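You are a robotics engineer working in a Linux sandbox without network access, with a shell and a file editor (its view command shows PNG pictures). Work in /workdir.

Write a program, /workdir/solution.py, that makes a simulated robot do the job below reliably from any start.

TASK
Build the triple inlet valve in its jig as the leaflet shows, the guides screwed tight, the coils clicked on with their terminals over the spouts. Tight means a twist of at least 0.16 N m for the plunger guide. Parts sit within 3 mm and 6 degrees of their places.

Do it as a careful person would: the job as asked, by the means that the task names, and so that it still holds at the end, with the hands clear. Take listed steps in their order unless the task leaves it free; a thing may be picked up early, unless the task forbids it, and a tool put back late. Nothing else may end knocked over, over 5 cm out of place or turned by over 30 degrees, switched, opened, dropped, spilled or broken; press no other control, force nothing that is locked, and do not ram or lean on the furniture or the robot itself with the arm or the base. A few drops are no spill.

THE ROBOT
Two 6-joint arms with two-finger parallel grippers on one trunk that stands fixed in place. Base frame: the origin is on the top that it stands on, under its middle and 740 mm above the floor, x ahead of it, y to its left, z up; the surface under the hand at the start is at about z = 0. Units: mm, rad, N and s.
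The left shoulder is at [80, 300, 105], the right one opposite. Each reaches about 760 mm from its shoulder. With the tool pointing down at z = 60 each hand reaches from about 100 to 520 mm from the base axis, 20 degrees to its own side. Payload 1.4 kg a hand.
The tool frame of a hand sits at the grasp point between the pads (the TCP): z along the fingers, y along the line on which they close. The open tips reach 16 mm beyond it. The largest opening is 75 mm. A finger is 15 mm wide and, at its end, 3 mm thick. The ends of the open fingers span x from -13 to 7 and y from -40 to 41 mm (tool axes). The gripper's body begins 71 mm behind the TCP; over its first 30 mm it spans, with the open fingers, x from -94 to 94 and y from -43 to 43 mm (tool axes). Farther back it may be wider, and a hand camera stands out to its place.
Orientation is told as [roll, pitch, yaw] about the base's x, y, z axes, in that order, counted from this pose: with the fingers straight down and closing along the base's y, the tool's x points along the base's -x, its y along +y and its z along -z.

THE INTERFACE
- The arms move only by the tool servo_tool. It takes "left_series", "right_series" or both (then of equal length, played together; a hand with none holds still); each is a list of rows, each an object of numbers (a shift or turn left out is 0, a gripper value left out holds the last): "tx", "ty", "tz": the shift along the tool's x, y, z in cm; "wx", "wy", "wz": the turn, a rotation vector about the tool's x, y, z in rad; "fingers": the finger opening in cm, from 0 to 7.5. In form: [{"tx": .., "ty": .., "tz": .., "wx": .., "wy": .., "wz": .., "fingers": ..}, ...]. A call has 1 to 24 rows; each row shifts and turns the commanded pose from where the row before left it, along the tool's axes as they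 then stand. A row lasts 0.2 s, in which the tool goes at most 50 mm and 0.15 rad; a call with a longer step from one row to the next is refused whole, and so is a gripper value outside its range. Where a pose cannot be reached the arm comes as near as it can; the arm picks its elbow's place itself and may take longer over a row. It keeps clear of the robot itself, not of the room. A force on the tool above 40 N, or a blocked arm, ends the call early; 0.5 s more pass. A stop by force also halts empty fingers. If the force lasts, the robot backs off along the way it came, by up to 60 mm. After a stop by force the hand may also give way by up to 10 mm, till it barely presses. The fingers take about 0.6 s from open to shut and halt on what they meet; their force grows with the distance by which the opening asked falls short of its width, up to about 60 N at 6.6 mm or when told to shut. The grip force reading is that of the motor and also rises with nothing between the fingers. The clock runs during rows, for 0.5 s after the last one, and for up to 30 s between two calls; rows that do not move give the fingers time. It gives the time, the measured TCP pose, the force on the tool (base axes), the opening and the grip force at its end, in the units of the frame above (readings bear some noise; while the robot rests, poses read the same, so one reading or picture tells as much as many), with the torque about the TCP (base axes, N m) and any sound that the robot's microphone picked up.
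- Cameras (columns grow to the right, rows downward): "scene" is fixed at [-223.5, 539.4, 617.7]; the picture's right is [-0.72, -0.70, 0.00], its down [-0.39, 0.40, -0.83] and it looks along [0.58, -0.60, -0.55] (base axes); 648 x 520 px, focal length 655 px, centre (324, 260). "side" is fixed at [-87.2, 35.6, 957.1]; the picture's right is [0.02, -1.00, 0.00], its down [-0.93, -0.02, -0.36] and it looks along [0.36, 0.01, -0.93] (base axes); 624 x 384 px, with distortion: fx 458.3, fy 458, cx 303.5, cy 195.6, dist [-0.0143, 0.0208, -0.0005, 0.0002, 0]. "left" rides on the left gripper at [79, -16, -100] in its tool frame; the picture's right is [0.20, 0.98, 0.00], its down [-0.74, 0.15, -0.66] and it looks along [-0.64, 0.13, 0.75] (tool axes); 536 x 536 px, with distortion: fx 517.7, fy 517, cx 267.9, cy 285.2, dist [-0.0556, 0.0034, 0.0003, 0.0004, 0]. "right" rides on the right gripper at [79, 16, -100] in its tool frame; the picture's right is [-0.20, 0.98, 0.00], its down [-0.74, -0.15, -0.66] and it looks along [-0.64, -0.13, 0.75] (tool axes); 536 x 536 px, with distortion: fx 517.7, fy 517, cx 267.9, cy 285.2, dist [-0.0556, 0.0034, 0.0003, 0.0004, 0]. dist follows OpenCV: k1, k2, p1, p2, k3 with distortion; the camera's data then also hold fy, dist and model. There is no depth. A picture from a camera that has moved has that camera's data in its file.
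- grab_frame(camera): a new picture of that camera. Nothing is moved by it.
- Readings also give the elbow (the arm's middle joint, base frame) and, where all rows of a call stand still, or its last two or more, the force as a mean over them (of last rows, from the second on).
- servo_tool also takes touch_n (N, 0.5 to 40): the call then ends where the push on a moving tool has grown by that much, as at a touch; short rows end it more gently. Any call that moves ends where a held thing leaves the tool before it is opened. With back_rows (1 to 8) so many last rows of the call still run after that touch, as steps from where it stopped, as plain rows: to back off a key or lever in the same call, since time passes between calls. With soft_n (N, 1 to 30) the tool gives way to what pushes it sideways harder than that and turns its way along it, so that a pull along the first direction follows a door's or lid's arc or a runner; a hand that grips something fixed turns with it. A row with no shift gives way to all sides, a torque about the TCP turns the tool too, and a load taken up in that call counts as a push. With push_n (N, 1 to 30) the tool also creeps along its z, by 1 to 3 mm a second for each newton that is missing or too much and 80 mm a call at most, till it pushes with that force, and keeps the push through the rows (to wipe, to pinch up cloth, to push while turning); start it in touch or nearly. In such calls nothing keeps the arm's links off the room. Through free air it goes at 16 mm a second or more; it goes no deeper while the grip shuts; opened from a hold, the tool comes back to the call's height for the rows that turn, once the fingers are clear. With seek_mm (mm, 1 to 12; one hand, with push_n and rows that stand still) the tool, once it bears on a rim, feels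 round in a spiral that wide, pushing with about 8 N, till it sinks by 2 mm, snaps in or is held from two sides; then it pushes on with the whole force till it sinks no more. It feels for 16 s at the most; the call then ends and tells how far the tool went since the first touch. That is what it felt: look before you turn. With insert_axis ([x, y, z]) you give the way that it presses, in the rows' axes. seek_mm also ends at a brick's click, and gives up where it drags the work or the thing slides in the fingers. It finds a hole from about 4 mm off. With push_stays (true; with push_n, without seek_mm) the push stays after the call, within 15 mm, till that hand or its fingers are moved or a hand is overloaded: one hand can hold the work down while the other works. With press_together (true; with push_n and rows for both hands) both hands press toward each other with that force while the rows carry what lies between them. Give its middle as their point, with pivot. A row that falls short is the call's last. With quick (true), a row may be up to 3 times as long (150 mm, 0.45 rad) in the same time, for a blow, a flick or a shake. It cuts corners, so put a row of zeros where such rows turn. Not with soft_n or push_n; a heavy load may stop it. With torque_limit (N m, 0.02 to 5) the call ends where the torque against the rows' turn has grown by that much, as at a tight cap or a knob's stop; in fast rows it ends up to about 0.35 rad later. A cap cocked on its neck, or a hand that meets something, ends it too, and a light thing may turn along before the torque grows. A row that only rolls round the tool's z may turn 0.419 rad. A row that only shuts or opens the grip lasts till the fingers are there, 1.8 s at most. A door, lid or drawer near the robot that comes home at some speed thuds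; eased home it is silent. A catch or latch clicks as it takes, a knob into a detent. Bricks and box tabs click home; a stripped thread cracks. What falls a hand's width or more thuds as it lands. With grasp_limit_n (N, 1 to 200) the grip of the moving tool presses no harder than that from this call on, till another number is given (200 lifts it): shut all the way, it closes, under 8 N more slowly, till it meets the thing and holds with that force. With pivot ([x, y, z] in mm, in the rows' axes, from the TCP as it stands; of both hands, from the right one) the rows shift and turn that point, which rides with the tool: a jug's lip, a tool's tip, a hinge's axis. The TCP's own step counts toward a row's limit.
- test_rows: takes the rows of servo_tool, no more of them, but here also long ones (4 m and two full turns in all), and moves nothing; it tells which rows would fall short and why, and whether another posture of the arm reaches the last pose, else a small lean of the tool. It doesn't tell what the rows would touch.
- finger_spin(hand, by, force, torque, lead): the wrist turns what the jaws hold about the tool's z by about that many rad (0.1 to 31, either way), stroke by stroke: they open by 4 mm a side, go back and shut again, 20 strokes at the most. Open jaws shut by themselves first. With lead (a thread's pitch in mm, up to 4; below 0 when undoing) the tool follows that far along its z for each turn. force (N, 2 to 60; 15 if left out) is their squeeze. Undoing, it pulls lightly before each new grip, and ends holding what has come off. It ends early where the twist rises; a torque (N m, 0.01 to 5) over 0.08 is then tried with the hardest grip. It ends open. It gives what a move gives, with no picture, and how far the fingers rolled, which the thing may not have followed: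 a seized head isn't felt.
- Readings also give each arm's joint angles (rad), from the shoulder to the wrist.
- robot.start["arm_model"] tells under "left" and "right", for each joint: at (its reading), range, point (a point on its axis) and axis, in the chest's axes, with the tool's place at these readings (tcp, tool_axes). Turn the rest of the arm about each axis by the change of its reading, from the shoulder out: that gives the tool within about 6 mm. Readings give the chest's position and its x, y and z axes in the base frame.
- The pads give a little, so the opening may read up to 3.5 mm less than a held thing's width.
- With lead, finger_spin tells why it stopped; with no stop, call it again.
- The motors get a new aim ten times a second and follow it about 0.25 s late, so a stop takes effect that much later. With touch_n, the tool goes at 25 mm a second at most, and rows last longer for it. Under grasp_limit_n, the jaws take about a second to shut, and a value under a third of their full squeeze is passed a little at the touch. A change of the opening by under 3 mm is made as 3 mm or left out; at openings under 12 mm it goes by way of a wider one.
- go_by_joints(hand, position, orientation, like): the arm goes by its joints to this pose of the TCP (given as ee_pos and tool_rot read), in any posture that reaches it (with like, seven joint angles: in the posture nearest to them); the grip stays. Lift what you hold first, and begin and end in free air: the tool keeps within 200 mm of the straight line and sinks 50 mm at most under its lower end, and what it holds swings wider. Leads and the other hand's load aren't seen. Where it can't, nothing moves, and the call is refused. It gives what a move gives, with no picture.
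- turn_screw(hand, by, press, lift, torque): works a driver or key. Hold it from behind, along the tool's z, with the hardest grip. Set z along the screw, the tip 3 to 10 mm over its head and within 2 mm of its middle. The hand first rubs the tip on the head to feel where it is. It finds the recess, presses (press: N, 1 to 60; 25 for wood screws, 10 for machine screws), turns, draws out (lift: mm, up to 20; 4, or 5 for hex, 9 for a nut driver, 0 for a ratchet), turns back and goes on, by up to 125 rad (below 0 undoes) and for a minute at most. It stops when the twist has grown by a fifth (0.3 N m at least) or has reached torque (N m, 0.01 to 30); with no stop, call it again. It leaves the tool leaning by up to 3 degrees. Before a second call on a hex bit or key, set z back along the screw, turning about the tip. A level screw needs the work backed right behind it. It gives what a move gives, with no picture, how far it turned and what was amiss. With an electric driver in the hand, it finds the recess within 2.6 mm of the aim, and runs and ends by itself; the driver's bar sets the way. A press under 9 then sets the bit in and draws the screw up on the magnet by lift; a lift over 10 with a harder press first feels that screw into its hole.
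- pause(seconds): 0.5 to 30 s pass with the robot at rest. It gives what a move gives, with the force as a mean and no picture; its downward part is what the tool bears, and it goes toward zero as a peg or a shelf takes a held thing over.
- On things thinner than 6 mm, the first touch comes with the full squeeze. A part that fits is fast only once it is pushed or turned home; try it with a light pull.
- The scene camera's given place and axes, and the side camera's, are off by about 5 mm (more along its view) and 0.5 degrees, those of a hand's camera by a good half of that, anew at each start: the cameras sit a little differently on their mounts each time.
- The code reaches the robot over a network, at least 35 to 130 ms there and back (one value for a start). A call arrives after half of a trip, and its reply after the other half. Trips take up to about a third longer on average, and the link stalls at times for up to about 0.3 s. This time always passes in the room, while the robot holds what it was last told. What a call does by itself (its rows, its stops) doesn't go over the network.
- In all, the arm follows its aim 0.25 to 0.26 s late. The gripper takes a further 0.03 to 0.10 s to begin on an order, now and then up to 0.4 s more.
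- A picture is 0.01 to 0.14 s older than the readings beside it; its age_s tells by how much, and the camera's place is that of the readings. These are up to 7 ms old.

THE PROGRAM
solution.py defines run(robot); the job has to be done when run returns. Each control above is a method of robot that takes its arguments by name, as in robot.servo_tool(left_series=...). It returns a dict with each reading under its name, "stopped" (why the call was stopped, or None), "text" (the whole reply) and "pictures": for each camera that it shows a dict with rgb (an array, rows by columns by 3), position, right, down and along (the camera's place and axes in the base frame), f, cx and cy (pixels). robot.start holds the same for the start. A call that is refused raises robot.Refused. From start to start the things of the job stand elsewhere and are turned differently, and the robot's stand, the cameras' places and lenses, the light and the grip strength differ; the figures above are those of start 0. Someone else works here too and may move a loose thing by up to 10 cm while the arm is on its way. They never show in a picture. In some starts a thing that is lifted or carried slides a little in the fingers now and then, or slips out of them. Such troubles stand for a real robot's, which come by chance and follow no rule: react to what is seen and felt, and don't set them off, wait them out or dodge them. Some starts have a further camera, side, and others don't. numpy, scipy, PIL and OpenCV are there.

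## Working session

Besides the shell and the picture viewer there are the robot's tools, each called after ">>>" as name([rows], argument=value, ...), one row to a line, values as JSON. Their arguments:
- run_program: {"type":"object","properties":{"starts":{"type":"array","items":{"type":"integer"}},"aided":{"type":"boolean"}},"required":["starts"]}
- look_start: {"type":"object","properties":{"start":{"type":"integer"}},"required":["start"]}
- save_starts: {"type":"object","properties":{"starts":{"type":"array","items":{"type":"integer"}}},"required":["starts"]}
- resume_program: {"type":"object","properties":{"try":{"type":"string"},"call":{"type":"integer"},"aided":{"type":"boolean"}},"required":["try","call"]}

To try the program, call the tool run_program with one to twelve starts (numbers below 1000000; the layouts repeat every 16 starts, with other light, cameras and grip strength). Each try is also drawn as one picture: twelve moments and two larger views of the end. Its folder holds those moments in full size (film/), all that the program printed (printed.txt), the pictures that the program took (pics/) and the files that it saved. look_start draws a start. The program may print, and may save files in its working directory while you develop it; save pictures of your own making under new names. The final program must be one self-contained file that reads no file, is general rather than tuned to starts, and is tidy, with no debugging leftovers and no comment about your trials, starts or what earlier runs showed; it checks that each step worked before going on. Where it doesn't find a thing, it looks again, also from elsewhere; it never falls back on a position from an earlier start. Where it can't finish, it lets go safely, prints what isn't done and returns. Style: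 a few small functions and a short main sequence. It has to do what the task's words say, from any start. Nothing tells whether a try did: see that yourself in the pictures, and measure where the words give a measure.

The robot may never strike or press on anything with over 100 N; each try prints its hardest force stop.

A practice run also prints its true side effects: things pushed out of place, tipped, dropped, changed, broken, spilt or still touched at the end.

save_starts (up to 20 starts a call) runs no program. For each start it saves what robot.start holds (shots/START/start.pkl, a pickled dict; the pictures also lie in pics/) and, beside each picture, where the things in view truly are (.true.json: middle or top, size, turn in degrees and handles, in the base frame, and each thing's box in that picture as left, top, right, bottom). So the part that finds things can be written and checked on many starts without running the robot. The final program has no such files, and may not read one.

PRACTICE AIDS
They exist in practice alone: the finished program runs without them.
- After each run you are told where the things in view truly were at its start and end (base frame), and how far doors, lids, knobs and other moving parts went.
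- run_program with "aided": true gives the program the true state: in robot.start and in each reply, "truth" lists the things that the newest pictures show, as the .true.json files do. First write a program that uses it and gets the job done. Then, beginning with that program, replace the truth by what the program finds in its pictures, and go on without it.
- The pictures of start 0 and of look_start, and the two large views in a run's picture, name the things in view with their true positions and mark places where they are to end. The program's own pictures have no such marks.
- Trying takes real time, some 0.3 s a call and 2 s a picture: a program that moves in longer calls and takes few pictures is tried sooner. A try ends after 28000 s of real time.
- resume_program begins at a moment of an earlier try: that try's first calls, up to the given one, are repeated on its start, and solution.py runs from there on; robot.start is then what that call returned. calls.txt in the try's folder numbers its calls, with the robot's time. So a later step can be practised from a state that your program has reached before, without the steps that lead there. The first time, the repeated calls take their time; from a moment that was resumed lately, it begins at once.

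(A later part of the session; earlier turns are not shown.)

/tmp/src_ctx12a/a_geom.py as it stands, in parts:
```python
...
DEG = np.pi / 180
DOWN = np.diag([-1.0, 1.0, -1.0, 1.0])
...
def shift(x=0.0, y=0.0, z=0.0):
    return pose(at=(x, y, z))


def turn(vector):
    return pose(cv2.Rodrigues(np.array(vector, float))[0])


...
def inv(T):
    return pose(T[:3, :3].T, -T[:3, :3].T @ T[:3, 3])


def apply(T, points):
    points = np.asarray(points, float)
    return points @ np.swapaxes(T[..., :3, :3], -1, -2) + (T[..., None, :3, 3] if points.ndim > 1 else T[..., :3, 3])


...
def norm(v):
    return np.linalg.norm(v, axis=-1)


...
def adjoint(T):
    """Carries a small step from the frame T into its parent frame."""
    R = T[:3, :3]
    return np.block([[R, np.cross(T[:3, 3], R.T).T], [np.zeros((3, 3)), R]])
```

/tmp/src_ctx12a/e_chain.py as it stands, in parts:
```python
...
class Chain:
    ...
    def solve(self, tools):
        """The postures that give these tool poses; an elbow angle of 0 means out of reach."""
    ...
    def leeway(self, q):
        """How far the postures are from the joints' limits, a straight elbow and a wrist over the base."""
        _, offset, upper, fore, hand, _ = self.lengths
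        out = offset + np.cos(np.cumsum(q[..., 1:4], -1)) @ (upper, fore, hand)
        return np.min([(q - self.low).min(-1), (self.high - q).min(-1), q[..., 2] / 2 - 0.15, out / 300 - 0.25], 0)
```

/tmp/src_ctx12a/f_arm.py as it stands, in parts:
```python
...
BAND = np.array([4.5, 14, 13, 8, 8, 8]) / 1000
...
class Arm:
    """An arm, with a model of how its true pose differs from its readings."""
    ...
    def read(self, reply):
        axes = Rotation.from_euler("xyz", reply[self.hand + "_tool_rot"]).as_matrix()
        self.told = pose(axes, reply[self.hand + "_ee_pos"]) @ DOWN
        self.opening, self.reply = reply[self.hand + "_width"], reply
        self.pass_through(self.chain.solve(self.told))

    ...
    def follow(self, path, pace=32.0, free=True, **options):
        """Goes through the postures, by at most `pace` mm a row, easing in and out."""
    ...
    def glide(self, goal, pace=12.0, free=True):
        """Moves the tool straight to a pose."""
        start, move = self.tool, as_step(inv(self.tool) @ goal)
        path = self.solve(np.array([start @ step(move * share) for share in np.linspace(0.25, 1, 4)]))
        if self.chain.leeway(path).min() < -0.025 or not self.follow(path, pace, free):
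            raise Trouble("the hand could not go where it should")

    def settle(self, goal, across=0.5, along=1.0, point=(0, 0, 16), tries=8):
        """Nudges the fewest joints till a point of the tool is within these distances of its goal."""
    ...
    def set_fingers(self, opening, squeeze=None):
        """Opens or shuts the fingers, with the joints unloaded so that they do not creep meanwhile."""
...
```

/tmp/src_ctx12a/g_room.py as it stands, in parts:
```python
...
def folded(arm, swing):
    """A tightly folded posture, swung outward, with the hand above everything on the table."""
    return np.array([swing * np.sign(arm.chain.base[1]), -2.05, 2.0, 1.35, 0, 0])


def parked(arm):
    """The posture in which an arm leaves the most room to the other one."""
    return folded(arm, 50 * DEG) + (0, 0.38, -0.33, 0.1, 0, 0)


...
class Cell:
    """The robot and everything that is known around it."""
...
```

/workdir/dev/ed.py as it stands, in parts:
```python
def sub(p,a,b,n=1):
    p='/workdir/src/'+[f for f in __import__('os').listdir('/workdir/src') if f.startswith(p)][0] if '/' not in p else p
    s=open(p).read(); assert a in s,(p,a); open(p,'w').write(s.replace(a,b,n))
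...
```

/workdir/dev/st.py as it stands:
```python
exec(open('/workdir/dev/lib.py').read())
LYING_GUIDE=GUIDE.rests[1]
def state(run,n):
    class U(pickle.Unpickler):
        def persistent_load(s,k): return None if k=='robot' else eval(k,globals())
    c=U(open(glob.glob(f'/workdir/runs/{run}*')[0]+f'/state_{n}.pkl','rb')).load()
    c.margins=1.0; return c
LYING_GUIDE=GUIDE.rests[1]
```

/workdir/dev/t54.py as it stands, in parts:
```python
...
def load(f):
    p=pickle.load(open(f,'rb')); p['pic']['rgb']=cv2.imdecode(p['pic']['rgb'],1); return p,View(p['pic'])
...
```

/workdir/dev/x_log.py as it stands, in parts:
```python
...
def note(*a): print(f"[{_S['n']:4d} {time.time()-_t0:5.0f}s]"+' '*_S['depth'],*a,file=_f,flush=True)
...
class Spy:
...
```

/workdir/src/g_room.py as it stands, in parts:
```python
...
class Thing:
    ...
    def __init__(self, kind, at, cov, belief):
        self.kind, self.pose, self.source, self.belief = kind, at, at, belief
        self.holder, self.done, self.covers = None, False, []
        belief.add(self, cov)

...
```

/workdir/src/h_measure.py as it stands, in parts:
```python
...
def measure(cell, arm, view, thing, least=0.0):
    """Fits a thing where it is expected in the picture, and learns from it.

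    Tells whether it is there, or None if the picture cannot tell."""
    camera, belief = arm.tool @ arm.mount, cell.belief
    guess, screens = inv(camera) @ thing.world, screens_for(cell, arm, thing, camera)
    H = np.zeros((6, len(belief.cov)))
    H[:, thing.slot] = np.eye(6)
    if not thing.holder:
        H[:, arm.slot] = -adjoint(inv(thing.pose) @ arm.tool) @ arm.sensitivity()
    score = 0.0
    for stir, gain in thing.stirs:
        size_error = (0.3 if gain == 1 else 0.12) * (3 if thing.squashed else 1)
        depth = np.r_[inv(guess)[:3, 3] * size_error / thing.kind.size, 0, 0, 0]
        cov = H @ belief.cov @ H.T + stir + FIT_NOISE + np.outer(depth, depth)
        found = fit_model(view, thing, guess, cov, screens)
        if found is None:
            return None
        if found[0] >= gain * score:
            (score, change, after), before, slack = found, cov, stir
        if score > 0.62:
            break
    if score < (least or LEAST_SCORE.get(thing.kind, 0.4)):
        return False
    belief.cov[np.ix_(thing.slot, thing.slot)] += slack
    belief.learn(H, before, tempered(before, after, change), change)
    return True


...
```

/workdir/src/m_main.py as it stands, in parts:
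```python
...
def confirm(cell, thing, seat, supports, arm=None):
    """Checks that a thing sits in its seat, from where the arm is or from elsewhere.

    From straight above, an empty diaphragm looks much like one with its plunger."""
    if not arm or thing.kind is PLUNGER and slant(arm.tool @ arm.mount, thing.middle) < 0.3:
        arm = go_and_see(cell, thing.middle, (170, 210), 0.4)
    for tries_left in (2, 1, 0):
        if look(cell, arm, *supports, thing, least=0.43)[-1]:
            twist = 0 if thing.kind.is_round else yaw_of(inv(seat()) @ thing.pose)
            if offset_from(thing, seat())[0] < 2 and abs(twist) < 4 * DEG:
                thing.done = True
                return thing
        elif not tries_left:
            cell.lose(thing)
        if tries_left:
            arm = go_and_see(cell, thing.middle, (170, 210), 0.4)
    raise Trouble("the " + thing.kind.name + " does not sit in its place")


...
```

```bash
cd /workdir && cat src/j_search.py; cat build.py; cat dev/x_log.py dev/x_full.py; cat dev/ed.py
```

```text
# ---------------------------------------------------------------- taking stock

ROUGHLY = spread(12, 12, 0.2, 0.1, 0.1, 2.5)
IN_RACK = spread(1, 1, 0.2, 1.5, 1.5, 1)
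JIG_LABEL = ("yellow", 0.3, beads((-42, -40, 8), (-42, 40, 8), 20)[:, :3])
RACK_SPINE = ("dark", 0.5, beads((-50, 0, 8), (50, 0, 8), 20)[:, :3])
FIXTURES = ((JIG, [*edge_marks(JIG, 8), JIG_LABEL], (120, 420), 0.4),
            (RACK, [*edge_marks(RACK, 8), RACK_SPINE], (120, 420), 0.4),
            (LEAFLET, edge_marks(LEAFLET, 8), (400, 730), 0.1))


def find_fixtures(cell):
    """Swings the folded arms about till the fixed cameras show the fixtures; returns poses and pictures."""
    views, mounts = [fixed_views(cell)], {arm: [] for arm in cell.arms}
    for swing in (0, 105, 50, -25, 80, 25):
        for arm in cell.arms:
            arm.set_fingers(75)
            if not arm.follow([folded(arm, swing * DEG)], 42):
                raise Trouble("the arm was stopped on its way")
            mounts[arm].append(fit_mount(arm))
        views.append(fixed_views(cell))
        found = [max((locate(camera, marks, xs, (-420, 420)) for camera in zip(*views)), key=first)
                 for _, marks, xs, _ in FIXTURES if len(views) > 3]
        if found and all(score > least for (score, _), (*_, least) in zip(found, FIXTURES)):
            for arm in cell.arms:
                score, arm.mount = max(mounts[arm], key=first)
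                if score < 0.55:
                    raise Trouble("the " + arm.hand + " hand's camera does not show its fingers")
            return [at for _, at in found], [view for some in views for view in some]
    raise Trouble("the jig, the rack or the leaflet is not in sight")


def survey(cell):
    """Finds the jig, the rack and the leaflet, and sets both arms against the jig."""
    places, views = find_fixtures(cell)
    jig, rack, _ = (cell.add(kind, at, ROUGHLY) for (kind, *_), at in zip(FIXTURES, places))
    for arm in cell.arms:
        calibrate(cell, arm, jig)
    cell.belief.pin(jig)
    for least in np.linspace(0.72, 0.45, 12):
        with contextlib.suppress(Trouble):
            if look(cell, go_and_see(cell, rack.middle, (250, 280)), jig, rack, least=least)[1]:
                break
    else:
        raise Trouble("the rack is not seen by the hands")
    cell.lost = [(kind, jig.middle * (1, 1, 0)) for kind in (BODY, *3 * (DIAPHRAGM, PLUNGER, GUIDE, COIL))]
    cell.hints = [blob for view in views for blob in blobs(cell, view, (BODY, DIAPHRAGM, GUIDE, COIL), 14)]


def rack_holes(cell):
    return [rack.pose @ shift(x, 0, 5) for rack in cell.all(RACK) for x in (-40, 0, 40)]


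def floor_under(cell, place):
    return RACK.height * any(rack.distance(np.r_[place[:2], 5])[0] < 0 for rack in cell.all(RACK))


def flat_poses(cell, rest, place):
    """The poses in which a part may rest near a place, on the table or on the rack."""
    return [shift(*place[:2], z) @ turn(Z * yaw * DEG) @ shift(*-rest.middle[:2])
            for z in {floor_under(cell, near) for near in place + 12 * RIM}
            for yaw in np.arange(0, 360, 360 if rest.is_round else 7.5)]


def askew_poses(cell, rest, at):
    """The like, with their covariances, for a part that leans on something or a plunger in a hole's mouth."""
    holes = [hole for hole in rack_holes(cell) if rest.upright is PLUNGER and norm((hole - at)[:2, 3]) < 30]
    return ([(rest, at @ shift(z=2) @ turn(Y * tilt * DEG), spread(6, 6, 3, 4, 8, 10))
             for tilt in (-10, 0, 10) if rest is not PLUNGER]
            + [(PLUNGER, hole @ shift(z=5) @ spin @ turn(Y * 18 * DEG), spread(0.7, 0.7, 2, 8, 8, 1))
               for hole in holes for spin in PLUNGER.spins[::2]])


def suits_plunger(view, at):
    """Whether the picture gleams where a plunger would have its head, and is no lighter at its black band."""
    band, beyond = sample(view, view.rgb.mean(2), apply(at, [2.5 * Z, 31.7 * Z]))
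    return band < 1.3 * beyond and sample(view, colours(view)["light"], apply(at, 2 * RIM + 29.5 * Z)).max() > 0.5


def identify(cell, arm, view, kind, place, lead):
    """Tries the ways in which a part may lie near a place; keeps the best if it fits, by `lead` better than others."""
    thing, camera = cell.add(kind, shift(*place), ON_TABLE), view.pose
    screens = screens_for(cell, arm, thing, camera)
    pixels_per_mm = view.K[0, 0] / norm(place - camera[:3, 3])

    def slid(rest, at, reach=12 + kind.size / 4):
        return slide(view, rest.parts, inv(camera) @ at, reach * pixels_per_mm, screens)

    def tried(rest, at, cov=None):
        start = slid(rest, at) if cov is None else slid(rest, at, 3)
        fit, _, score = refine(view, rest.parts, start[1], inv(camera) @ at,
                               spread(15, 15, 1.5, 0.7, 0.7, 10) if cov is None else cov, screens, (4, 3, 2, 1, 1))
        fit = camera @ fit
        score *= kind is not PLUNGER or suits_plunger(view, fit @ rest.lie)
        if cov is not None:
            return score, rest, fit
        floor = floor_under(cell, apply(fit, rest.middle))
        return score * (abs(floor - at[2, 3]) < 1), rest, shift(z=floor) @ level(fit)

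    fits = []
    for rest in kind.rests:
        poses = sorted(flat_poses(cell, rest, place), key=lambda at: -slid(rest, at)[0])
        found = [tried(rest, at) for at in poses[:5]]
        flipped = max(found, key=first)[2] @ shift(*rest.middle) @ turn(Z * np.pi) @ shift(*-rest.middle)
        fits += found + ([] if rest.is_round else [tried(rest, flipped)])
    score, thing.kind, at = max(fits, key=first)
    rivals = [other for other, rest, there in fits if rest is not thing.kind
              or not rest.is_round and abs(yaw_of(inv(at) @ there)) > 0.5]
    thing.put(at, spread(4, 4, 0.2, 0.2, 0.2, 3))
    askew = max((tried(*one) for one in askew_poses(cell, thing.kind, at)), key=first, default=[0])
    if askew[0] > score + 0.08:
        thing.kind = askew[1]
        thing.put(askew[2], spread(4, 4, 2, 3, 3, 3))
    least = max(max(rivals, default=0) + lead, 0.42)
    return keep_if_seen(cell, arm, view, thing, least if max(score, askew[0]) > 0.2 else np.inf)


def keep_if_seen(cell, arm, view, thing, least):
    """Strikes a newly added part off the list of lost ones if the picture bears it out."""
    if measure(cell, arm, view, thing, least):
        del cell.lost[[kind for kind, _ in cell.lost].index(thing.kind.upright)]
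        return True
    cell.things.remove(thing)
    return False


def is_wanted(cell, kind, place):
    """Whether a part of this kind is lost, and the place not that of a known one."""
    apart, over = 6 if kind is PLUNGER else 14, place * (1, 1, 0) + np.outer((4, 12, 20), Z)
    return kind in dict(cell.lost) and all(thing.distance(over).min() > apart * (thing.kind.upright is kind)
                                           for thing in cell.things if thing.kind.grips)


def search_at(cell, point):
    """Looks at a point and takes stock of the lost parts round it; returns a test for what was well in sight."""
    arm = go_and_see(cell, point + 12 * Z)
    view = hand_view(arm)
    past_robot = copy.copy(view)
    past_robot.screened = view.screened | covered(view, robot_hulls(cell, arm))
    for thing in cell.all(JIG, RACK, LEAFLET):
        measure(cell, arm, past_robot, thing)
    view.pose = past_robot.pose = arm.tool @ arm.mount

    def in_sight(place, size=25):
        rim = apply(inv(view.pose), place + 12 * Z + 0.8 * size * RIM)
        return norm(place - point) < 30 or (past_robot.shows(view.project(rim)).all() and norm(rim).max() < 370)

    for hole in rack_holes(cell):
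        if is_wanted(cell, PLUNGER, hole[:3, 3]) and in_sight(hole[:3, 3], PLUNGER.size):
            keep_if_seen(cell, arm, view, cell.add(PLUNGER, hole, IN_RACK), 0.43)
    cell.hints = [(kind, place) for kind, place in cell.hints if not in_sight(place, kind.size)]
    for kind in BLOBS:
        sought = kind in dict(cell.lost) and (kind is not PLUNGER or len(dict(cell.lost)) == 1)
        holes = [hole[:3, 3] for hole in rack_holes(cell) if kind is PLUNGER and in_sight(hole[:3, 3])]
        for place in holes + [place for _, place in blobs(cell, past_robot, [kind], 4)] if sought else ():
            failures = sum(norm(place - failed) < 25 for failed in cell.failures)
            if is_wanted(cell, kind, place) and failures < 3:
                if in_sight(place, kind.size) and not identify(cell, arm, view, kind, place, 0.05 - 0.018 * failures):
                    cell.failures.append(place)
                cell.hints.append((kind, place))
    return in_sight


def comb_table(cell):
    """Looks for the lost parts: where colour blobs hint at them, and then all over the table."""
    unseen = [place * (1, 1, 0) for place in TABLE[25::22, 10::22].reshape(-1, 3)]
    cell.hints += 9 * [(PLUNGER, hole[:3, 3]) for hole in rack_holes(cell)]
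    cell.hints += cell.lost
    cell.failures, cell.floor = [], UNKNOWN_HEIGHT
    while cell.lost and unseen:
        hints = [place for kind, place in cell.hints if is_wanted(cell, kind, place)]
        if hints:
            point = max(hints, key=lambda place: np.sum(norm(hints - place) < 30))
        else:
            point = min(unseen, key=lambda place: norm(place - cell.lost[0][1]))
        try:
            in_sight = search_at(cell, point)
        except Unreachable:
            cell.hints = [hint for hint in cell.hints if norm(hint[1] - point) > 30]
            unseen = [place for place in unseen if norm(place - point) > 30]
        else:
            unseen = [place for place in unseen if not in_sight(place)]


def find_parts(cell):
    for _ in range(2):
        if cell.lost:
            comb_table(cell)
    if cell.lost:
        raise Missing("a " + cell.lost[0][0].name + " is nowhere to be seen")
    cell.floor, cell.hints = 0.0, []


import sys,glob,base64,zlib
mods=sorted(glob.glob('/workdir/src/[a-z]_*.py'))
s='\n\n\n'.join(open(f).read().strip('\n') for f in mods)+'\n'
res='RESUME=None\n'
if sys.argv[1:]:
    a="    if score < (least or LEAST_SCORE"; assert s.count(a)==1
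    s=s.replace(a,"    thing.fit = guess @ step(change), score, change, slack.max() > 2 * thing.stirs[0][0].max(), 0, screens\n"+a)
    a="    thing.put(at, spread(4, 4, 0.2, 0.2, 0.2, 3))"; assert s.count(a)==1
    s=s.replace(a,"    thing.fits = fits\n"+a)
for t in sys.argv[1:]:
    if '@' in t:
        r,n=t.split('@'); d=glob.glob(f'/workdir/runs/{r}*')[0]
        res=f"RESUME=({base64.b64encode(zlib.compress(open(f'{d}/state_{n}.pkl','rb').read()))!r},{n})\n"
    else: s+='\n\n'+open(f'/workdir/dev/{t}.py').read()
if sys.argv[1:]: s+='\n'+res
open('/workdir/solution.py','w').write(s.rstrip('\n')+'\n')
compile(s,'solution.py','exec'); print(len(s.split('\n')),'lines')
LYING_GUIDE=GUIDE.rests[1]
import pickle,time,os,traceback
np.set_printoptions(suppress=True,precision=2,linewidth=200)
_f=open('log.txt','w'); _t0=time.time(); _S=dict(n=0,pic=0,truth=None,clock=0,depth=0); os.makedirs('o',exist_ok=True)
def note(*a): print(f"[{_S['n']:4d} {time.time()-_t0:5.0f}s]"+' '*_S['depth'],*a,file=_f,flush=True)
def six(v): return '('+' '.join(f'{x:.1f}' for x in np.r_[v[:3],np.degrees(v[3:])])+')'
class Spy:
    def __init__(s,r): s.r=r; s.start=r.start; s.Refused=r.Refused
    def __getattr__(s,k):
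        def f(**a):
            r=getattr(s.r,k)(**a); _S['n']+=1
            if r.get('truth'): _S['truth']=r['truth']
            if k=='grab_frame': _S['raw']=r['pictures'][a['camera']]
            else:
                extra=[l for l in r['text'].split('\n') if not l.startswith(('left_','right_','chest','clock','truth')) and l.strip() and 'joints allow' not in l]
                if k=='test_rows': note('   test_rows',(r['text'].split('(row')[1][:75] if '(row' in r['text'] else 'ok'))
                elif r.get('stopped') or extra: note('   >>',k,{x:y for x,y in a.items() if 'series' not in x},r.get('stopped'),' | '.join(extra)[:330])
            return r
        return f
_measure=measure
def measure(cell,arm,view,thing,*a,**k):
    thing.fit=None; ok=_measure(cell,arm,view,thing,*a,**k)
    if not hasattr(view,'im'):
        view.im=cv2.resize(np.uint8(255*(view.rgb[:,:,::-1]/255).clip(0,1)**.7),None,fx=1.5,fy=1.5,interpolation=cv2.INTER_CUBIC); view.n=_S['n']; view.keep=[]
    if thing.fit:
        fit,score,ch,doubt,m,scr=thing.fit
        note(f"  see {thing.kind.name[:9]}{'*' if thing.holder else ''} {'ok' if ok else 'NO'} s={score:.2f} {'WIDE' if doubt else ''}",six(ch))
        for p in view.outline(thing.parts,fit,scr,gap=4)[1]: cv2.circle(view.im,tuple(np.int32((p*1.5+.25)*16)),13,(255,0,255) if ok else (0,0,255),-1,cv2.LINE_AA,4)
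        view.keep.append((thing.kind.name,thing.kind.upright.rests.index(thing.kind),bool(thing.holder),fit,score,ok))
        cv2.imwrite(f'o/{view.n:04d}.jpg',view.im[::-1,::-1],[1,88])
        pickle.dump(dict(pic={**_S['raw'],'rgb':cv2.imencode('.jpg',_S['raw']['rgb'],[1,95])[1]},fits=view.keep,mount=arm.mount,opening=arm.opening,hand=arm.hand,tool=arm.tool),open(f'o/{view.n:04d}.pkl','wb'))
    else: note('  see',thing.kind.name,'out of view')
    return ok
_settle=Arm.settle
def _s(self,goal,*a,**k):
    n=_S['n']; e=lambda:six(np.r_[apply(self.tool,k.get('point',(0,0,16)))-apply(goal,k.get('point',(0,0,16))),as_step(self.tool@inv(goal))[3:]]); e0=e()
    r=_settle(self,goal,*a,**k); note('  settle',e0,'->',e(),_S['n']-n); return r
Arm.settle=_s
_glide=Arm.glide
def _g(self,goal,*a,**k):
    r=_glide(self,goal,*a,**k); note('  glide',goal[:3,3].round(0),'err',six(np.r_[self.tool[:3,3]-goal[:3,3],as_step(self.tool@inv(goal))[3:]]),'F',self.reply[self.hand+'_force']); return r
Arm.glide=_g
_sf=Arm.set_fingers
def _sf2(self,o,*a,**k):
    p=self.tool[:3,3]; r=_sf(self,o,*a,**k); note('  fingers',o,'->',self.opening,self.reply[self.hand+'_grip_force'],'crept',self.tool[:3,3]-p); return r
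Arm.set_fingers=_sf2
def _d(x):
    if isinstance(x,Thing): return f'{x.kind.name}@{x.middle.round(0)}'
    if isinstance(x,Arm): return x.hand
    if isinstance(x,(str,int,float)): return str(x)[:12]
    if isinstance(x,np.ndarray) and x.shape==(6,): return str(x)
    return ''
def traced(name):
    f=globals()[name]
    def g(*a,**k):
        note(name,*filter(None,map(_d,a))); _S['depth']+=1
        try: return f(*a,**k)
        except Trouble as e: note('!! TROUBLE in',name,':',e); raise
        finally: _S['depth']-=1
    globals()[name]=g
def truth_things(cell):
    T={}
    for t in cell.robot.start['truth']: T[(t['name'],*t['centre'])]=t
    pl=np.array([t['centre'] for t in T.values() if t['name']=='plunger']); c=pl.mean(0)
    cell.add(JIG,shift(c[0]-10,c[1]+165),np.eye(6)*1e-10); cell.add(RACK,shift(c[0],c[1]),spread(5,5,.1,.1,.1,2))
    for t in T.values():
        P=shift(*t['centre'][:2])@turn(Z*(t['yaw']+90)*DEG); n=t['name']
        if n=='leaflet': cell.add(LEAFLET,P,ON_TABLE)
        elif n=='plunger': cell.add(PLUNGER,P@shift(z=5),spread(5,5,.3,1,1,1))
        elif n=='plunger guide': cell.add(LYING_GUIDE,P@turn(Z*-90*DEG)@shift(-17.5),ON_TABLE)
        elif n=='coil': cell.add(COIL,P@shift(7),ON_TABLE)
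        elif n=='diaphragm': cell.add(DIAPHRAGM,P,ON_TABLE)
        else: cell.add(BODY,P@shift(1),ON_TABLE)
def say_truth(cell,*names):
    for cam in ('side',): cell.robot.grab_frame(camera=cam)
    j=cell.all(JIG)[0].pose[:3,3]
    note('TRUTH',[(t['name'],t['centre'],t['yaw'],t['tilt']) for t in _S['truth'] if t['name'] in names and abs(t['centre'][0]-j[0])<40 and abs(t['centre'][1]-j[1])<90])
import io,base64,zlib
_names={id(v):k for k,v in list(globals().items()) if isinstance(v,(Kind,type)) and (isinstance(v,Kind) or k in('Cell','Arm','Thing','Belief','Chain'))}
_names.update({id(g):f'{k}.grips[{i}]' for k,v in list(globals().items()) if isinstance(v,Kind) for i,g in enumerate(v.grips)})
for k,v in list(globals().items()):
    if isinstance(v,Kind):
        for j,r in enumerate(v.rests): _names.setdefault(id(r),f'{k}.rests[{j}]'); [_names.setdefault(id(g),f'{k}.rests[{j}].grips[{i}]') for i,g in enumerate(r.grips)]
_names.update({id(t):f'STEPS[{i}]' for i,t in enumerate(STEPS)})
class _P(pickle.Pickler):
    def persistent_id(s,o): return 'robot' if isinstance(o,Spy) else _names.get(id(o))
def checkpoint(cell,tag):
    for t in cell.belief.owners: t.fit=t.fits=None
    for a in cell.arms: a.reply={k:v for k,v in a.reply.items() if k!='pictures'}
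    try: _P(open(f'state_{_S["n"]}.pkl','wb')).dump(cell); note('CHECKPOINT',tag)
    except Exception as e: note('no checkpoint',e)
def restore(robot,text,n):
    spy=Spy(robot); _S['n']=n
    class U(pickle.Unpickler):
        def persistent_load(s,k): return spy if k=='robot' else eval(k,globals())
    return U(io.BytesIO(zlib.decompress(base64.b64decode(text)))).load()
_rf=reach_for
def reach_for(cell,arm,thing,grip,hold):
    T=thing.pose@hold; note(f"  HOLD {arm.hand} aside {grip.aside} lean {np.degrees(np.arccos(-T[2,2].clip(-1,1))):.0f} xdir {np.degrees(np.arctan2(T[1,0],T[0,0])):.0f} read",arm.chain.frames(arm.solve(T))[-1][:3,3].round(0),T[:3,3].round(0)); return _rf(cell,arm,thing,grip,hold)
for n in 'survey calibrate find_parts search_at'.split(): traced(n)
_id=identify
def identify(cell,arm,view,kind,place,lead):
    n=len(cell.belief.owners); t0=time.time(); r=_id(cell,arm,view,kind,place,lead); t=cell.belief.owners[n]; cam=arm.tool@arm.mount
    note('identify',kind.name,place.round(),r,f'{time.time()-t0:.1f}s',sorted({f'{s:.2f}@{kind.rests.index(k)}:{np.degrees(yaw_of(a)):.0f}' for s,k,a in t.fits})[::-1]); return r
def report(cell):
    T={}
    for t in cell.robot.start['truth']: T[(t['name'],*t['centre'])]=t
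    for th in cell.things:
        c=[t for t in T.values() if t['name']==th.kind.name]
        if not c: note('REPORT',th.kind.name,th.middle.round(),round(np.degrees(yaw_of(th.pose)),1)); continue
        t=min(c,key=lambda t:norm(th.middle-t['centre'])); note('REPORT',th.kind.name,th.middle.round(),(th.middle-t['centre']).round(),'' if th.kind.is_round else round((np.degrees(yaw_of(th.pose))-t['yaw']-(0 if th.kind is LYING_GUIDE else 90)+180)%360-180))

for n in 'reach_for close_on pick let_go set_down fetch stand_up insert screw_on tighten click rack_up confirm free_hands put_away comb_table'.split(): traced(n)
_off=offset_from
def offset_from(thing,seat):
    r=_off(thing,seat)
    if sys._getframe(1).f_code.co_name in('insert','confirm','screw_on'): note('   offset',(thing.world-seat)[:3,3],f'yaw {np.degrees(yaw_of(inv(seat)@thing.world)):.1f}')
    return r
import sys
_swing=swing
def swing(arm,guide,angles,*a,**k):
    r=_swing(arm,guide,angles,*a,**k); note('   swing',np.degrees(angles[[0,-1]]).round(),r,'tq',arm.reply[arm.hand+'_torque'],'F',arm.reply[arm.hand+'_force'],arm.opening); return r
_persist=persist
def persist(cell,task):
    if RESUME and task not in undone(cell): return
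    note('STEP',task[1].__name__,task[2]); _S['cell']=cell; checkpoint(cell,task[1].__name__); return _persist(cell,task)
_run=run
def run(robot):
  global Cell,survey,STEPS
  try:
    if RESUME:
        cell=restore(robot,*RESUME); Cell=lambda r:cell; survey=lambda c:None; upgrade(cell); _run(cell.robot)
    else: _run(Spy(robot))
  except Exception: note(traceback.format_exc()); print('CRASH')
  note('END',__import__('resource').getrusage(0).ru_maxrss//1024,'MB')
_follow=Arm.follow
def _fo(self,path,*a,**k):
    q=self.q; r=_follow(self,path,*a,**k)
    if not r and 'out of reach' in self.reply['text']: note('FOLLOW failed',q,'->',np.array(path),'at',self.q,self.reply[self.hand+'_joint angles'])
    return r
Arm.follow=_fo

def upgrade(cell):
    if hasattr(cell,'results'): return
    cell.results={}
    for t in cell.belief.owners: t.covers=[]
    for task in STEPS[:cell.stepno]:
        kind=dict(fit_body=BODY,fit_diaphragm=DIAPHRAGM,fit_plunger=PLUNGER,fit_coil=COIL).get(task[1].__name__,GUIDE)
        seat=cell.all(BODY)[0].pose@shift(0,*task[2])
        cell.results[task]=min((t for t in cell.belief.owners[2:] if t.kind is kind and t.done),key=lambda t:_off(t,seat)[0])
def sub(p,a,b,n=1):
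    p='/workdir/src/'+[f for f in __import__('os').listdir('/workdir/src') if f.startswith(p)][0] if '/' not in p else p
    s=open(p).read(); assert a in s,(p,a); open(p,'w').write(s.replace(a,b,n))
def between(p,a,b,new):
    p='/workdir/src/'+[f for f in __import__('os').listdir('/workdir/src') if f.startswith(p)][0] if '/' not in p else p
    s=open(p).read(); i=s.index(a); j=s.index(b,i) if b else len(s); open(p,'w').write(s[:i]+new+s[j:])
```

```bash
cd /workdir && cat dev/t57.py; cat dev/x_lead.py; cat dev/t56.py; grep -n "TROUBLE" runs/056_start657/log.txt | head; sed -n 1,60p src/a_geom.py
```

```text
import glob,re,sys
import numpy as np
np.set_printoptions(suppress=True,precision=1,linewidth=170)
seqs=[]
for run in ('046','047','049','050','056'):
  for d in sorted(glob.glob(f'/workdir/runs/{run}_*')):
    L=open(d+'/log.txt').read().split('\n'); on=False
    for i,l in enumerate(L):
        m=re.search(r'insert (\w+) ([\d.]+)',l)
        if m and 'TROUBLE' not in l: on=True; kind=m[2]; s=[]
        elif on and 'offset' in l:
            if 'glide' in L[i-1]: s.append([float(x) for x in re.search(r'\[([^\]]*)\] yaw',l)[1].split()])
            elif s: seqs.append((d[-12:],kind,np.array(s))); s=[]
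        elif on and ('let_go' in l or 'TROUBLE' in l or 'click' in l): on=False
for kind in ('12','8','9.2','35','26'):
    S=[s for s in seqs if s[1]==kind]; mx=np.array([np.linalg.norm(s[2][:,:2],axis=1).max() for s in S])
    print(kind,len(S),np.percentile(mx,[50,75,90,97,100]))
    if kind=='35':
        for i in np.argsort(-mx)[:12]: print('  ',S[i][0],' '.join(f'({x:.1f} {y:.1f} {z:.0f})' for x,y,z in S[i][2]))
def learn_v1(self,ways):
    lag=(self.chain.solve(self.command)-self.q).clip(-3.5*BAND,3.5*BAND)
    moved=self.q-self.q_before
    ways=np.where(abs(moved)>0.0012,moved,ways)
    rows=np.array([ways<0,ways>0]); miss=((lag-self.lead)*rows).sum(0)
    self.lead+=miss*(0.35+0.15*rows)
learn_v0=Arm.learn_lead
_send=Arm.send; DATA=[]
def send(self,postures,*a,**k):
    self.q_before=self.q; r=_send(self,postures,*a,**k)
    DATA.append((self.hand,self.q_before,np.array(postures),self.q,self.chain.solve(self.command),self.lead.copy(),self.torques(self.q),self.reply[self.hand+'_force'])); return r
Arm.send=send
def run(robot):
  try:
    cell=Cell(Spy(robot)); out=[]; rng=np.random.default_rng(1)
    for arm in cell.arms: arm.follow([folded(arm,0)],42); arm.follow([parked(arm)],42)
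    trials=[(rng.uniform(200,310),rng.uniform(-110,60),rng.uniform(150,380),rng.uniform(150,420),rng.uniform(-0.6,0.6)) for _ in range(5)]
    for arm in cell.arms:
      s=np.sign(arm.chain.base[1]); arm.set_fingers(20)
      for name,f in (('v0',learn_v0),('v1',learn_v1)):
        Arm.learn_lead=f; arm.lead=np.outer((-0.8,0.8),BAND)
        for x,y,x2,y2,yaw in trials:
            A=shift(x2,s*y2,150)@turn(Z*np.arctan2(s*y2-s*300,x2-80))@DOWN
            arm.follow([arm.solve(A)]); arm.glide(shift(z=-40)@A); arm.glide(A)
            T=shift(x,s*y,118)@turn(Z*(np.arctan2(s*y-s*300,x-80)+yaw))@DOWN@turn(Y*-10*DEG)
            if arm.chain.leeway(arm.solve(shift(z=12)@T))<0.05: continue
            arm.follow([arm.solve(shift(z=12)@T)]); arm.glide(shift(z=2)@T); n=_S['n']
            arm.settle(T,0.4); n=_S['n']-n; e=[]
            for h in (-6,-14,-22):
                arm.glide(shift(z=h)@T,4,free=False); e.append(apply(arm.tool,16*Z)-apply(shift(z=h)@T,16*Z))
            arm.glide(shift(z=20)@T,9)
            out.append((name,arm.hand,n,np.array(e)))
      arm.follow([arm.solve(shift(200,s*300,200)@DOWN)]); arm.follow([parked(arm)],42)
    pickle.dump((out,DATA),open('lead.pkl','wb'))
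  except Exception: note(traceback.format_exc()); print('CRASH'); pickle.dump((out,DATA),open('lead.pkl','wb'))
exec(open('/workdir/dev/st.py').read())
R={}
for d in sorted(glob.glob(f'runs/{sys.argv[1]}_*')):
    out,DATA=pickle.load(open(d+'/lead.pkl','rb'))
    for name in sorted({o[0] for o in out}):
        o=[x for x in out if x[0]==name]; R.setdefault(name,[]).extend(o)
        print(d[-3:],name,' '.join(f"{x[1][0]}{x[2]}/{norm(x[3][:,:2]).max():.1f}" for x in o))
for name,o in R.items(): print(name,'nudges',np.mean([x[2] for x in o]),'fails',np.mean([x[2]>=8 for x in o]),'lat',np.percentile([norm(x[3][:,:2]).max() for x in o],[50,75,90,100]))
# regress the lag
for d in sorted(glob.glob(f'runs/{sys.argv[1]}_*'))[:3]:
  out,DATA=pickle.load(open(d+'/lead.pkl','rb'))
  for hand in ('left','right'):
    D=[x for x in DATA if x[0]==hand]; line=[]
    for j in range(6):
        S=[(x[3][j],x[6][j],np.sign(x[3][j]-x[1][j]),x[4][j]-x[3][j]) for x in D if abs(x[3][j]-x[1][j])>0.004]; S=np.array(S)
        y=S[:,3]*1000; A0=np.c_[np.ones(len(S)),S[:,2]]; A1=np.c_[A0,S[:,0],S[:,1]]
        r=[np.std(y-A@np.linalg.lstsq(A,y,rcond=None)[0]) for A in (A0,A1)]; c=np.linalg.lstsq(A1,y,rcond=None)[0]
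        line.append(f"j{j} {r[0]:.1f}>{r[1]:.1f} b{c[1]:.0f} q{c[2]:.0f} t{c[3]:.0f}")
    print(d[-3:],hand[0],' | '.join(line))
1006:[ 662  1816s]  !! TROUBLE in insert : a part under the plunger guide is gone
1038:[ 684  1892s]  !! TROUBLE in confirm : the plunger does not sit in its place
1092:[ 701  1950s]  !! TROUBLE in confirm : the diaphragm does not sit in its place
1185:[ 766  2096s]    !! TROUBLE in search_at : a place on the table cannot be seen
1224:[ 798  2164s]    !! TROUBLE in search_at : a place on the table cannot be seen
1257:[ 828  2208s]    !! TROUBLE in search_at : a place on the table cannot be seen
1259:[ 828  2208s]    !! TROUBLE in search_at : a place on the table cannot be seen
1277:[ 840  2234s]    !! TROUBLE in search_at : a place on the table cannot be seen
1289:[ 848  2246s]    !! TROUBLE in search_at : a place on the table cannot be seen
1297:[ 853  2252s]    !! TROUBLE in search_at : a place on the table cannot be seen
"""Builds the triple inlet valve in its jig.

The parts are found by colour and then measured by fitting their edges in the hand cameras'
pictures. Every such fit also corrects the model of the arm, so that the hand can be set
against the work to a fraction of a millimetre. Units: mm, rad, N.
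"""
import collections
import contextlib
import copy
import functools
import itertools

import cv2
import numpy as np
from scipy.linalg import block_diag
from scipy.sparse.csgraph import dijkstra
from scipy.spatial import ConvexHull
from scipy.spatial.transform import Rotation

# ---------------------------------------------------------------- poses (4 x 4)

X, Y, Z = np.eye(3)
DEG = np.pi / 180
DOWN = np.diag([-1.0, 1.0, -1.0, 1.0])


class Trouble(Exception):
    """A step that did not work out."""


class Unreachable(Trouble):
    """A place that the arms cannot get to."""


class Missing(Trouble):
    """A part that no search has found."""


def pose(axes=np.eye(3), at=(0, 0, 0)):
    T = np.eye(4)
    T[:3, :3], T[:3, 3] = axes, at
    return T


def shift(x=0.0, y=0.0, z=0.0):
    return pose(at=(x, y, z))


def turn(vector):
    return pose(cv2.Rodrigues(np.array(vector, float))[0])


def turns(axis, angles):
    """Turns about one of the coordinate axes, for an array of angles."""
    T = np.tile(np.eye(4), np.shape(angles) + (1, 1))
    i, j = (np.argmax(axis) + 1) % 3, (np.argmax(axis) + 2) % 3
    T[..., i, i] = T[..., j, j] = np.cos(angles)
    T[..., j, i], T[..., i, j] = np.sin(angles), -np.sin(angles)
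    return T
```

```bash
cd /workdir && cat dev/t51.py; python3 dev/t51.py 056 | cut -c1-200 | tail -40
```

```text
import glob,re,sys
for run in sys.argv[1:]:
  for d in sorted(glob.glob(f'/workdir/runs/{run}_*')):
    L=open(d+'/log.txt').read().split('\n'); out=[]
    for i,l in enumerate(L):
        if 'STEP fit_guide' in l:
            dd=[x for x in L[i:i+9] if 'see diaph' in x][:1]; pp=[x for x in L[i:i+9] if 'see plunger ' in x and 'plunger g' not in x][:1]
            if dd and pp:
                f=lambda x:re.sub(r'.*see \w+ ','',x).replace('s=0','').replace('WIDE','W').replace('  ',' ').split(' ')
                g=lambda x:' '.join(f(x)[:6 if 'WIDE' in x else 5]).replace('ok ','')
                out.append(g(dd[0])+' /'+g(pp[0]))
    print(d[-12:].replace('_start',' '),' | '.join(out))
056 650 .69 (1.1 1.3 3.2 /.74 (-0.2 -0.2 0.6 | .67 (-0.6 -1.0 0.7 /.74 (1.1 -0.2 -1.4 | .65 (0.3 -1.0 2.7 /.58 (-0.7 0.2 1.3
056 651 .65 (-0.8 -1.1 2.1 /.49 (0.3 0.0 -0.4 | .69 (-1.9 -0.1 3.0 /.52 (0.5 1.0 0.6 | .61 (0.2 -0.7 1.8 /.61 (-0.3 -1.2 2.4
056 652 .62 (-2.2 1.0 4.0 /.57 (-0.3 0.0 0.6 | .62 W (0.4 0.3 1.0 /.58 (-0.7 -0.8 3.2 | .64 W (1.8 -0.3 1.0 /NO .41 (1.1 -0.1 -2.3
056 653 .55 (1.7 -1.4 3.7 /.55 (0.2 -0.2 0.0 | .64 (0.0 -1.9 3.1 /.61 (-0.3 -0.9 0.1 | .61 (0.4 -1.1 3.0 /.48 (-0.4 -1.2 3.3
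056 654 .72 (-1.7 -0.5 3.2 /.49 (0.2 -0.1 -0.4 | .63 (-0.1 -1.5 2.7 /.44 (0.7 -0.3 -2.5 | .63 (-1.9 -0.3 3.1 /.64 (0.5 0.3 0.6
056 655 .59 (-1.1 -0.1 1.3 /.67 (-0.0 0.1 -0.1 | .63 (0.9 -1.7 1.2 /.58 (0.8 -0.4 -1.2 | .55 (-2.2 0.6 0.8 /.70 (-0.6 -1.9 -3.1
056 656 .70 (-1.2 -0.4 2.5 /.51 (-0.1 0.3 1.0 | .69 (-1.1 -0.3 1.6 /.65 (0.2 0.3 0.3 | .65 (-0.6 0.9 0.9 /.62 (1.1 -0.4 -1.1
056 657 .66 (0.7 -0.4 1.5 /.76 (0.2 0.7 -1.7 | .66 (1.2 -0.8 0.2 /.72 (1.4 0.8 -2.0 | .72 (-0.8 0.2 3.5 /NO .41 (0.6 0.3 1.1
056 658 .80 (-1.3 0.5 3.0 /.68 (0.1 -0.1 -0.1 | .62 (-0.6 1.1 0.8 /.67 (-0.2 -0.3 -0.4 | .62 (-0.6 -0.4 1.8 /.57 (-0.9 -1.3 2.3
056 659 .75 (0.2 1.7 3.3 /.61 (-0.5 -0.1 1.1 | .71 (0.8 -0.2 2.9 /.74 (-0.3 -0.6 2.0 | .67 (-1.3 -0.3 2.8 /.62 (-0.0 0.3 0.0
056 664 .65 (-0.2 -1.3 0.7 /.61 (0.4 -0.8 -0.8 | .64 W (-2.3 -1.3 0.2 /NO .31 (-0.0 -0.8 -0.1
056 680 .71 (0.4 -0.9 2.8 /.62 (-1.0 -0.2 2.8
```

```bash
cd /workdir && sed -n 968,1008p runs/056_start657/log.txt | cut -c1-170; python3 dev/t57.py | cut -c1-200
```

```text
[ 635  1742s]    see valve bod ok s=0.66  (-0.1 -0.3 0.3 0.0 -0.0 -0.1)
[ 635  1742s]    see diaphragm ok s=0.67  (-0.2 -0.3 0.4 0.1 -0.0 -0.0)
[ 635  1742s]    see plunger out of view
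[ 635  1742s]     offset [-0.51 -0.27 36.42] yaw -0.6
[ 643  1757s]    settle (-0.5 -0.3 -1.1 -0.0 -0.9 -0.6) -> (-0.6 -0.2 -0.3 0.3 -2.1 0.4) 8
[ 644  1759s]    see plunger g* ok s=0.66  (0.0 -0.1 0.0 -0.0 -0.0 0.0)
[ 644  1759s]    see jig ok s=0.76  (0.0 0.2 0.0 0.0 -0.0 0.0)
[ 644  1759s]    see valve bod ok s=0.67  (-0.2 -0.2 0.4 0.0 -0.0 -0.1)
[ 644  1759s]    see diaphragm ok s=0.69  (-0.6 -0.7 1.2 0.1 -0.0 -0.0)
[ 644  1759s]    see plunger out of view
[ 644  1759s]     offset [-0.58 -0.26 36.99] yaw 0.4
[ 652  1773s]    settle (-0.6 -0.3 -0.5 0.3 -2.0 0.4) -> (-3.2 -0.2 -1.2 0.8 -0.3 0.1) 8
[ 653  1776s]    glide [255. 101. 106.] err (-0.7 -0.2 -1.6 -0.1 -0.0 0.2) F [-2.8, -3.7, -2.1]
[ 653  1776s]     offset [-0.68 -0.27 30.39] yaw 0.2
[ 654  1779s]    glide [255. 101.  98.] err (-2.1 -3.6 -3.4 -0.9 0.4 0.1) F [1.3, 1.9, 2.2]
[ 654  1779s]     offset [-2.35 -4.08 20.57] yaw 0.1
[ 655  1782s]    glide [255. 101.  90.] err (-2.1 -3.8 -3.0 -0.9 0.4 0.1) F [0.0, 1.8, 0.2]
[ 655  1782s]     offset [-2.31 -4.32 12.89] yaw 0.1
[ 656  1787s]    glide [255. 101.  82.] err (-2.1 -2.7 -3.6 -0.6 0.2 0.2) F [2.3, 2.8, 2.5]
[ 656  1787s]     offset [-2.22 -3.06  4.37] yaw 0.2
[ 657  1791s]    glide [255. 101.  74.] err (-1.3 -0.9 3.5 -0.1 0.0 0.2) F [1.2, 1.4, 4.5]
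[ 657  1791s]     offset [-1.33 -0.92  3.54] yaw 0.2
[ 658  1795s]    glide [255. 101.  72.] err (-1.1 -0.4 5.8 0.0 -0.0 0.2) F [0.9, 2.4, 8.0]
[ 658  1795s]     offset [-1.07 -0.38  3.34] yaw 0.2
[ 659  1799s]    glide [255. 101.  69.] err (-0.7 0.3 8.2 0.2 -0.1 0.2) F [0.9, 1.8, 9.5]
[ 659  1799s]     offset [-0.68  0.45  3.22] yaw 0.2
[ 660  1801s]    see plunger g* ok s=0.65  (0.1 -0.0 0.1 0.1 -0.1 0.0)
[ 660  1801s]    see jig ok s=0.78  (-0.1 -0.1 -0.9 -0.1 0.1 -0.0)
[ 660  1802s]    see valve bod ok s=0.58  (0.2 0.2 -0.1 0.1 0.0 -0.1)
[ 660  1802s]    see diaphragm out of view
[ 660  1802s]    see plunger out of view
[ 660  1802s]     offset [-0.7   0.52  3.92] yaw 0.3
[ 661  1812s]    glide [255. 102. 117.] err (-1.2 -0.7 -5.8 -0.4 0.2 0.0) F [-2.0, -4.0, -3.1]
[ 662  1814s]    see plunger g* ok s=0.64  (-0.0 -0.0 0.0 0.0 0.1 -0.0)
[ 662  1814s]    see jig NO s=0.46  (0.9 -0.1 0.1 0.0 -0.1 -0.0)
[ 662  1816s]    see valve bod NO s=0.21 WIDE (3.4 -1.9 0.2 0.1 0.1 -0.6)
[ 662  1816s]    see diaphragm NO s=0.23 WIDE (12.9 2.5 0.6 0.1 -0.0 -0.0)
[ 662  1816s]    see plunger out of view
[ 662  1816s]  !! TROUBLE in insert : a part under the plunger guide is gone
[ 662  1816s] free_hands
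[ 663  1823s]    fingers 75 -> 75.0 0.2 crept [ 0.21 -1.34 -0.79]
12 60 [0.9 1.1 1.4 1.7 2.1]
8 181 [0.9 1.3 1.8 2.3 3.2]
9.2 175 [0.9 1.3 1.6 1.9 4. ]
35 179 [1.3 1.8 2.9 5.  9.9]
   047_start450 (-2.2 -0.8 29) (-3.5 -7.9 17) (-4.2 -9.0 10) (-2.4 -6.1 5) (-2.7 -5.7 4) (-3.0 -5.5 4) (-2.6 -4.9 3)
   047_start450 (-3.7 -7.4 25) (-4.3 -8.4 18) (-3.8 -7.7 10) (-2.7 -5.8 5) (-2.7 -5.7 4) (-2.7 -5.2 4) (-2.5 -4.8 4)
   047_start450 (-3.8 -6.1 26) (-4.8 -7.2 19) (-4.7 -7.5 11) (-3.6 -5.8 5) (-3.3 -4.7 4) (-3.1 -4.4 4) (-3.3 -4.0 3)
   056_start664 (-3.9 -3.6 21) (-4.0 -6.5 14) (-3.0 -5.9 5) (-1.9 -2.4 2) (-2.4 -1.9 1)
   047_start450 (-2.2 0.9 30) (-4.7 -4.5 18) (-4.5 -5.4 11) (-3.7 -4.5 4) (-3.7 -4.4 4) (-2.5 -2.3 4)
   047_start450 (-0.8 -0.1 31) (-2.5 -3.9 22) (-2.2 -4.6 15) (-2.3 -4.6 5) (-2.3 -4.0 5) (-1.9 -3.3 4)
   056_start657 (-0.7 -0.3 30) (-2.4 -4.1 21) (-2.3 -4.3 13) (-2.2 -3.1 4) (-1.3 -0.9 4) (-1.1 -0.4 3) (-0.7 0.5 3)
   050_start476 (-4.0 -1.2 33) (-4.7 -0.5 23) (-4.2 0.6 16) (-3.9 0.5 7) (-3.3 -0.4 1)
   047_start450 (-1.8 -3.3 28) (-2.1 -3.8 21) (-2.2 -3.9 12) (-1.4 -2.3 4) (-1.9 -2.3 2) (-2.0 -2.3 1) (-1.8 -2.0 1)
   049_start461 (-1.6 2.4 31) (-2.2 2.7 23) (-2.5 2.8 15) (-2.5 3.0 5) (-0.9 1.0 0)
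   056_start653 (-0.4 3.9 31) (0.2 2.2 24) (0.3 2.1 15) (0.8 2.7 10) (0.9 2.6 1) (0.9 2.6 1) (1.0 2.6 1)
   050_start477 (-0.9 -2.3 30) (-2.6 -2.7 20) (-2.2 -2.3 15) (-1.9 -2.0 8) (-0.9 -0.8 -0)
26 179 [0.8 1.1 1.5 2.4 4. ]
```

```bash
cd /workdir && cat > /tmp/e1.py <<'EOF'
exec(open('/workdir/dev/ed.py').read())
sub('h_',"""    belief.cov[np.ix_(thing.slot, thing.slot)] += slack
""","""    carried = np.zeros_like(H.T)
    for other in cell.things:
        if other is thing or other.done and thing in other.supports:
            carried[other.slot] = adjoint(inv(other.world) @ thing.world)
    belief.cov += carried @ slack @ carried.T
""")
sub('h_','''    """Fits a thing where it is expected in the picture, and learns from it.
''','''    """Fits a thing where it is expected in the picture, and learns from it; what is fitted to it moves along.
''')
sub('g_',"self.holder, self.done, self.covers = None, False, []","self.holder, self.done, self.supports, self.covers = None, False, [], []")
sub('m_',"thing.done = True","thing.done, thing.supports = True, supports")
EOF
python3 /tmp/e1.py
cat > dev/x_lead.py <<'EOF'
_st=Arm.settle
def keep(self,*a,**k):
    lead=self.lead.copy(); _st(self,*a,**k); self.lead=lead
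def run(robot):
  try:
    cell=Cell(Spy(robot)); out=[]; rng=np.random.default_rng(2)
    for arm in cell.arms: arm.follow([folded(arm,0)],42); arm.follow([parked(arm)],42)
    trials=[(rng.uniform(200,310),rng.uniform(-110,30),rng.uniform(150,380),rng.uniform(150,420),rng.uniform(-0.6,0.6)) for _ in range(4)]
    for arm in cell.arms:
      s=np.sign(arm.chain.base[1]); arm.set_fingers(20)
      for name,f in (('v0',_st),('v2',keep)):
        Arm.settle=f; arm.lead=np.outer((-0.8,0.8),BAND)
        for x,y,x2,y2,yaw in trials:
            A=shift(x2,s*y2,150)@turn(Z*np.arctan2(s*y2-s*300,x2-80))@DOWN
            arm.follow([arm.solve(A)]); arm.glide(shift(z=-40)@A); arm.glide(A)
            T=shift(x,s*y,118)@turn(Z*(np.arctan2(s*y-s*300,x-80)+yaw))@DOWN@turn(Y*-10*DEG)
            if arm.chain.leeway(arm.solve(shift(z=12)@T))<0.05: continue
            arm.follow([arm.solve(shift(z=12)@T)]); arm.glide(shift(z=2)@T); ns=[]
            for k in range(2):
                T=shift(*rng.normal(size=2)*0.5*k)@T; n=_S['n']; arm.settle(T,0.4); ns.append(_S['n']-n)
            e=[]; miss=np.zeros(3)
            for h in (-6,-14,-22,-30):
                arm.glide(shift(*-miss)@shift(z=h)@T,4,free=False); e.append(apply(arm.tool,16*Z)-apply(shift(z=h)@T,16*Z))
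                d=e[-1]*(1,1,0)
                if h<-10: miss+=d*max(0,1-0.7/norm(d))
            arm.glide(shift(z=20)@T,9)
            out.append((name,arm.hand,ns,np.array(e)))
      arm.follow([arm.solve(shift(200,s*300,200)@DOWN)]); arm.follow([parked(arm)],42)
    pickle.dump(out,open('lead.pkl','wb'))
  except Exception: note(traceback.format_exc()); print('CRASH'); pickle.dump(out,open('lead.pkl','wb'))
EOF
cat > dev/t56.py <<'EOF'
exec(open('/workdir/dev/st.py').read())
R={}
for d in sorted(glob.glob(f'runs/{sys.argv[1]}_*')):
    out=pickle.load(open(d+'/lead.pkl','rb'))
    for name in sorted({o[0] for o in out}):
        o=[x for x in out if x[0]==name]; R.setdefault(name,[]).extend(o)
        print(d[-3:],name,' '.join(f"{x[1][0]}{x[2][0]}{x[2][1]}/{norm(x[3][1,:2]):.1f}>{norm(x[3][3,:2]):.1f}" for x in o))
for name,o in R.items():
    print(name,'nudges',np.mean([x[2] for x in o]),'fails',np.mean(np.array([x[2] for x in o])>=8))
    for k in range(4): print('  lat',k,np.percentile([norm(x[3][k,:2]) for x in o],[50,75,90,100]).round(1),'z',np.percentile([x[3][k,2] for x in o],[0,10,50,90,100]).round(1))
EOF
python3 build.py x_log x_lead
```

```text
2084 lines
```

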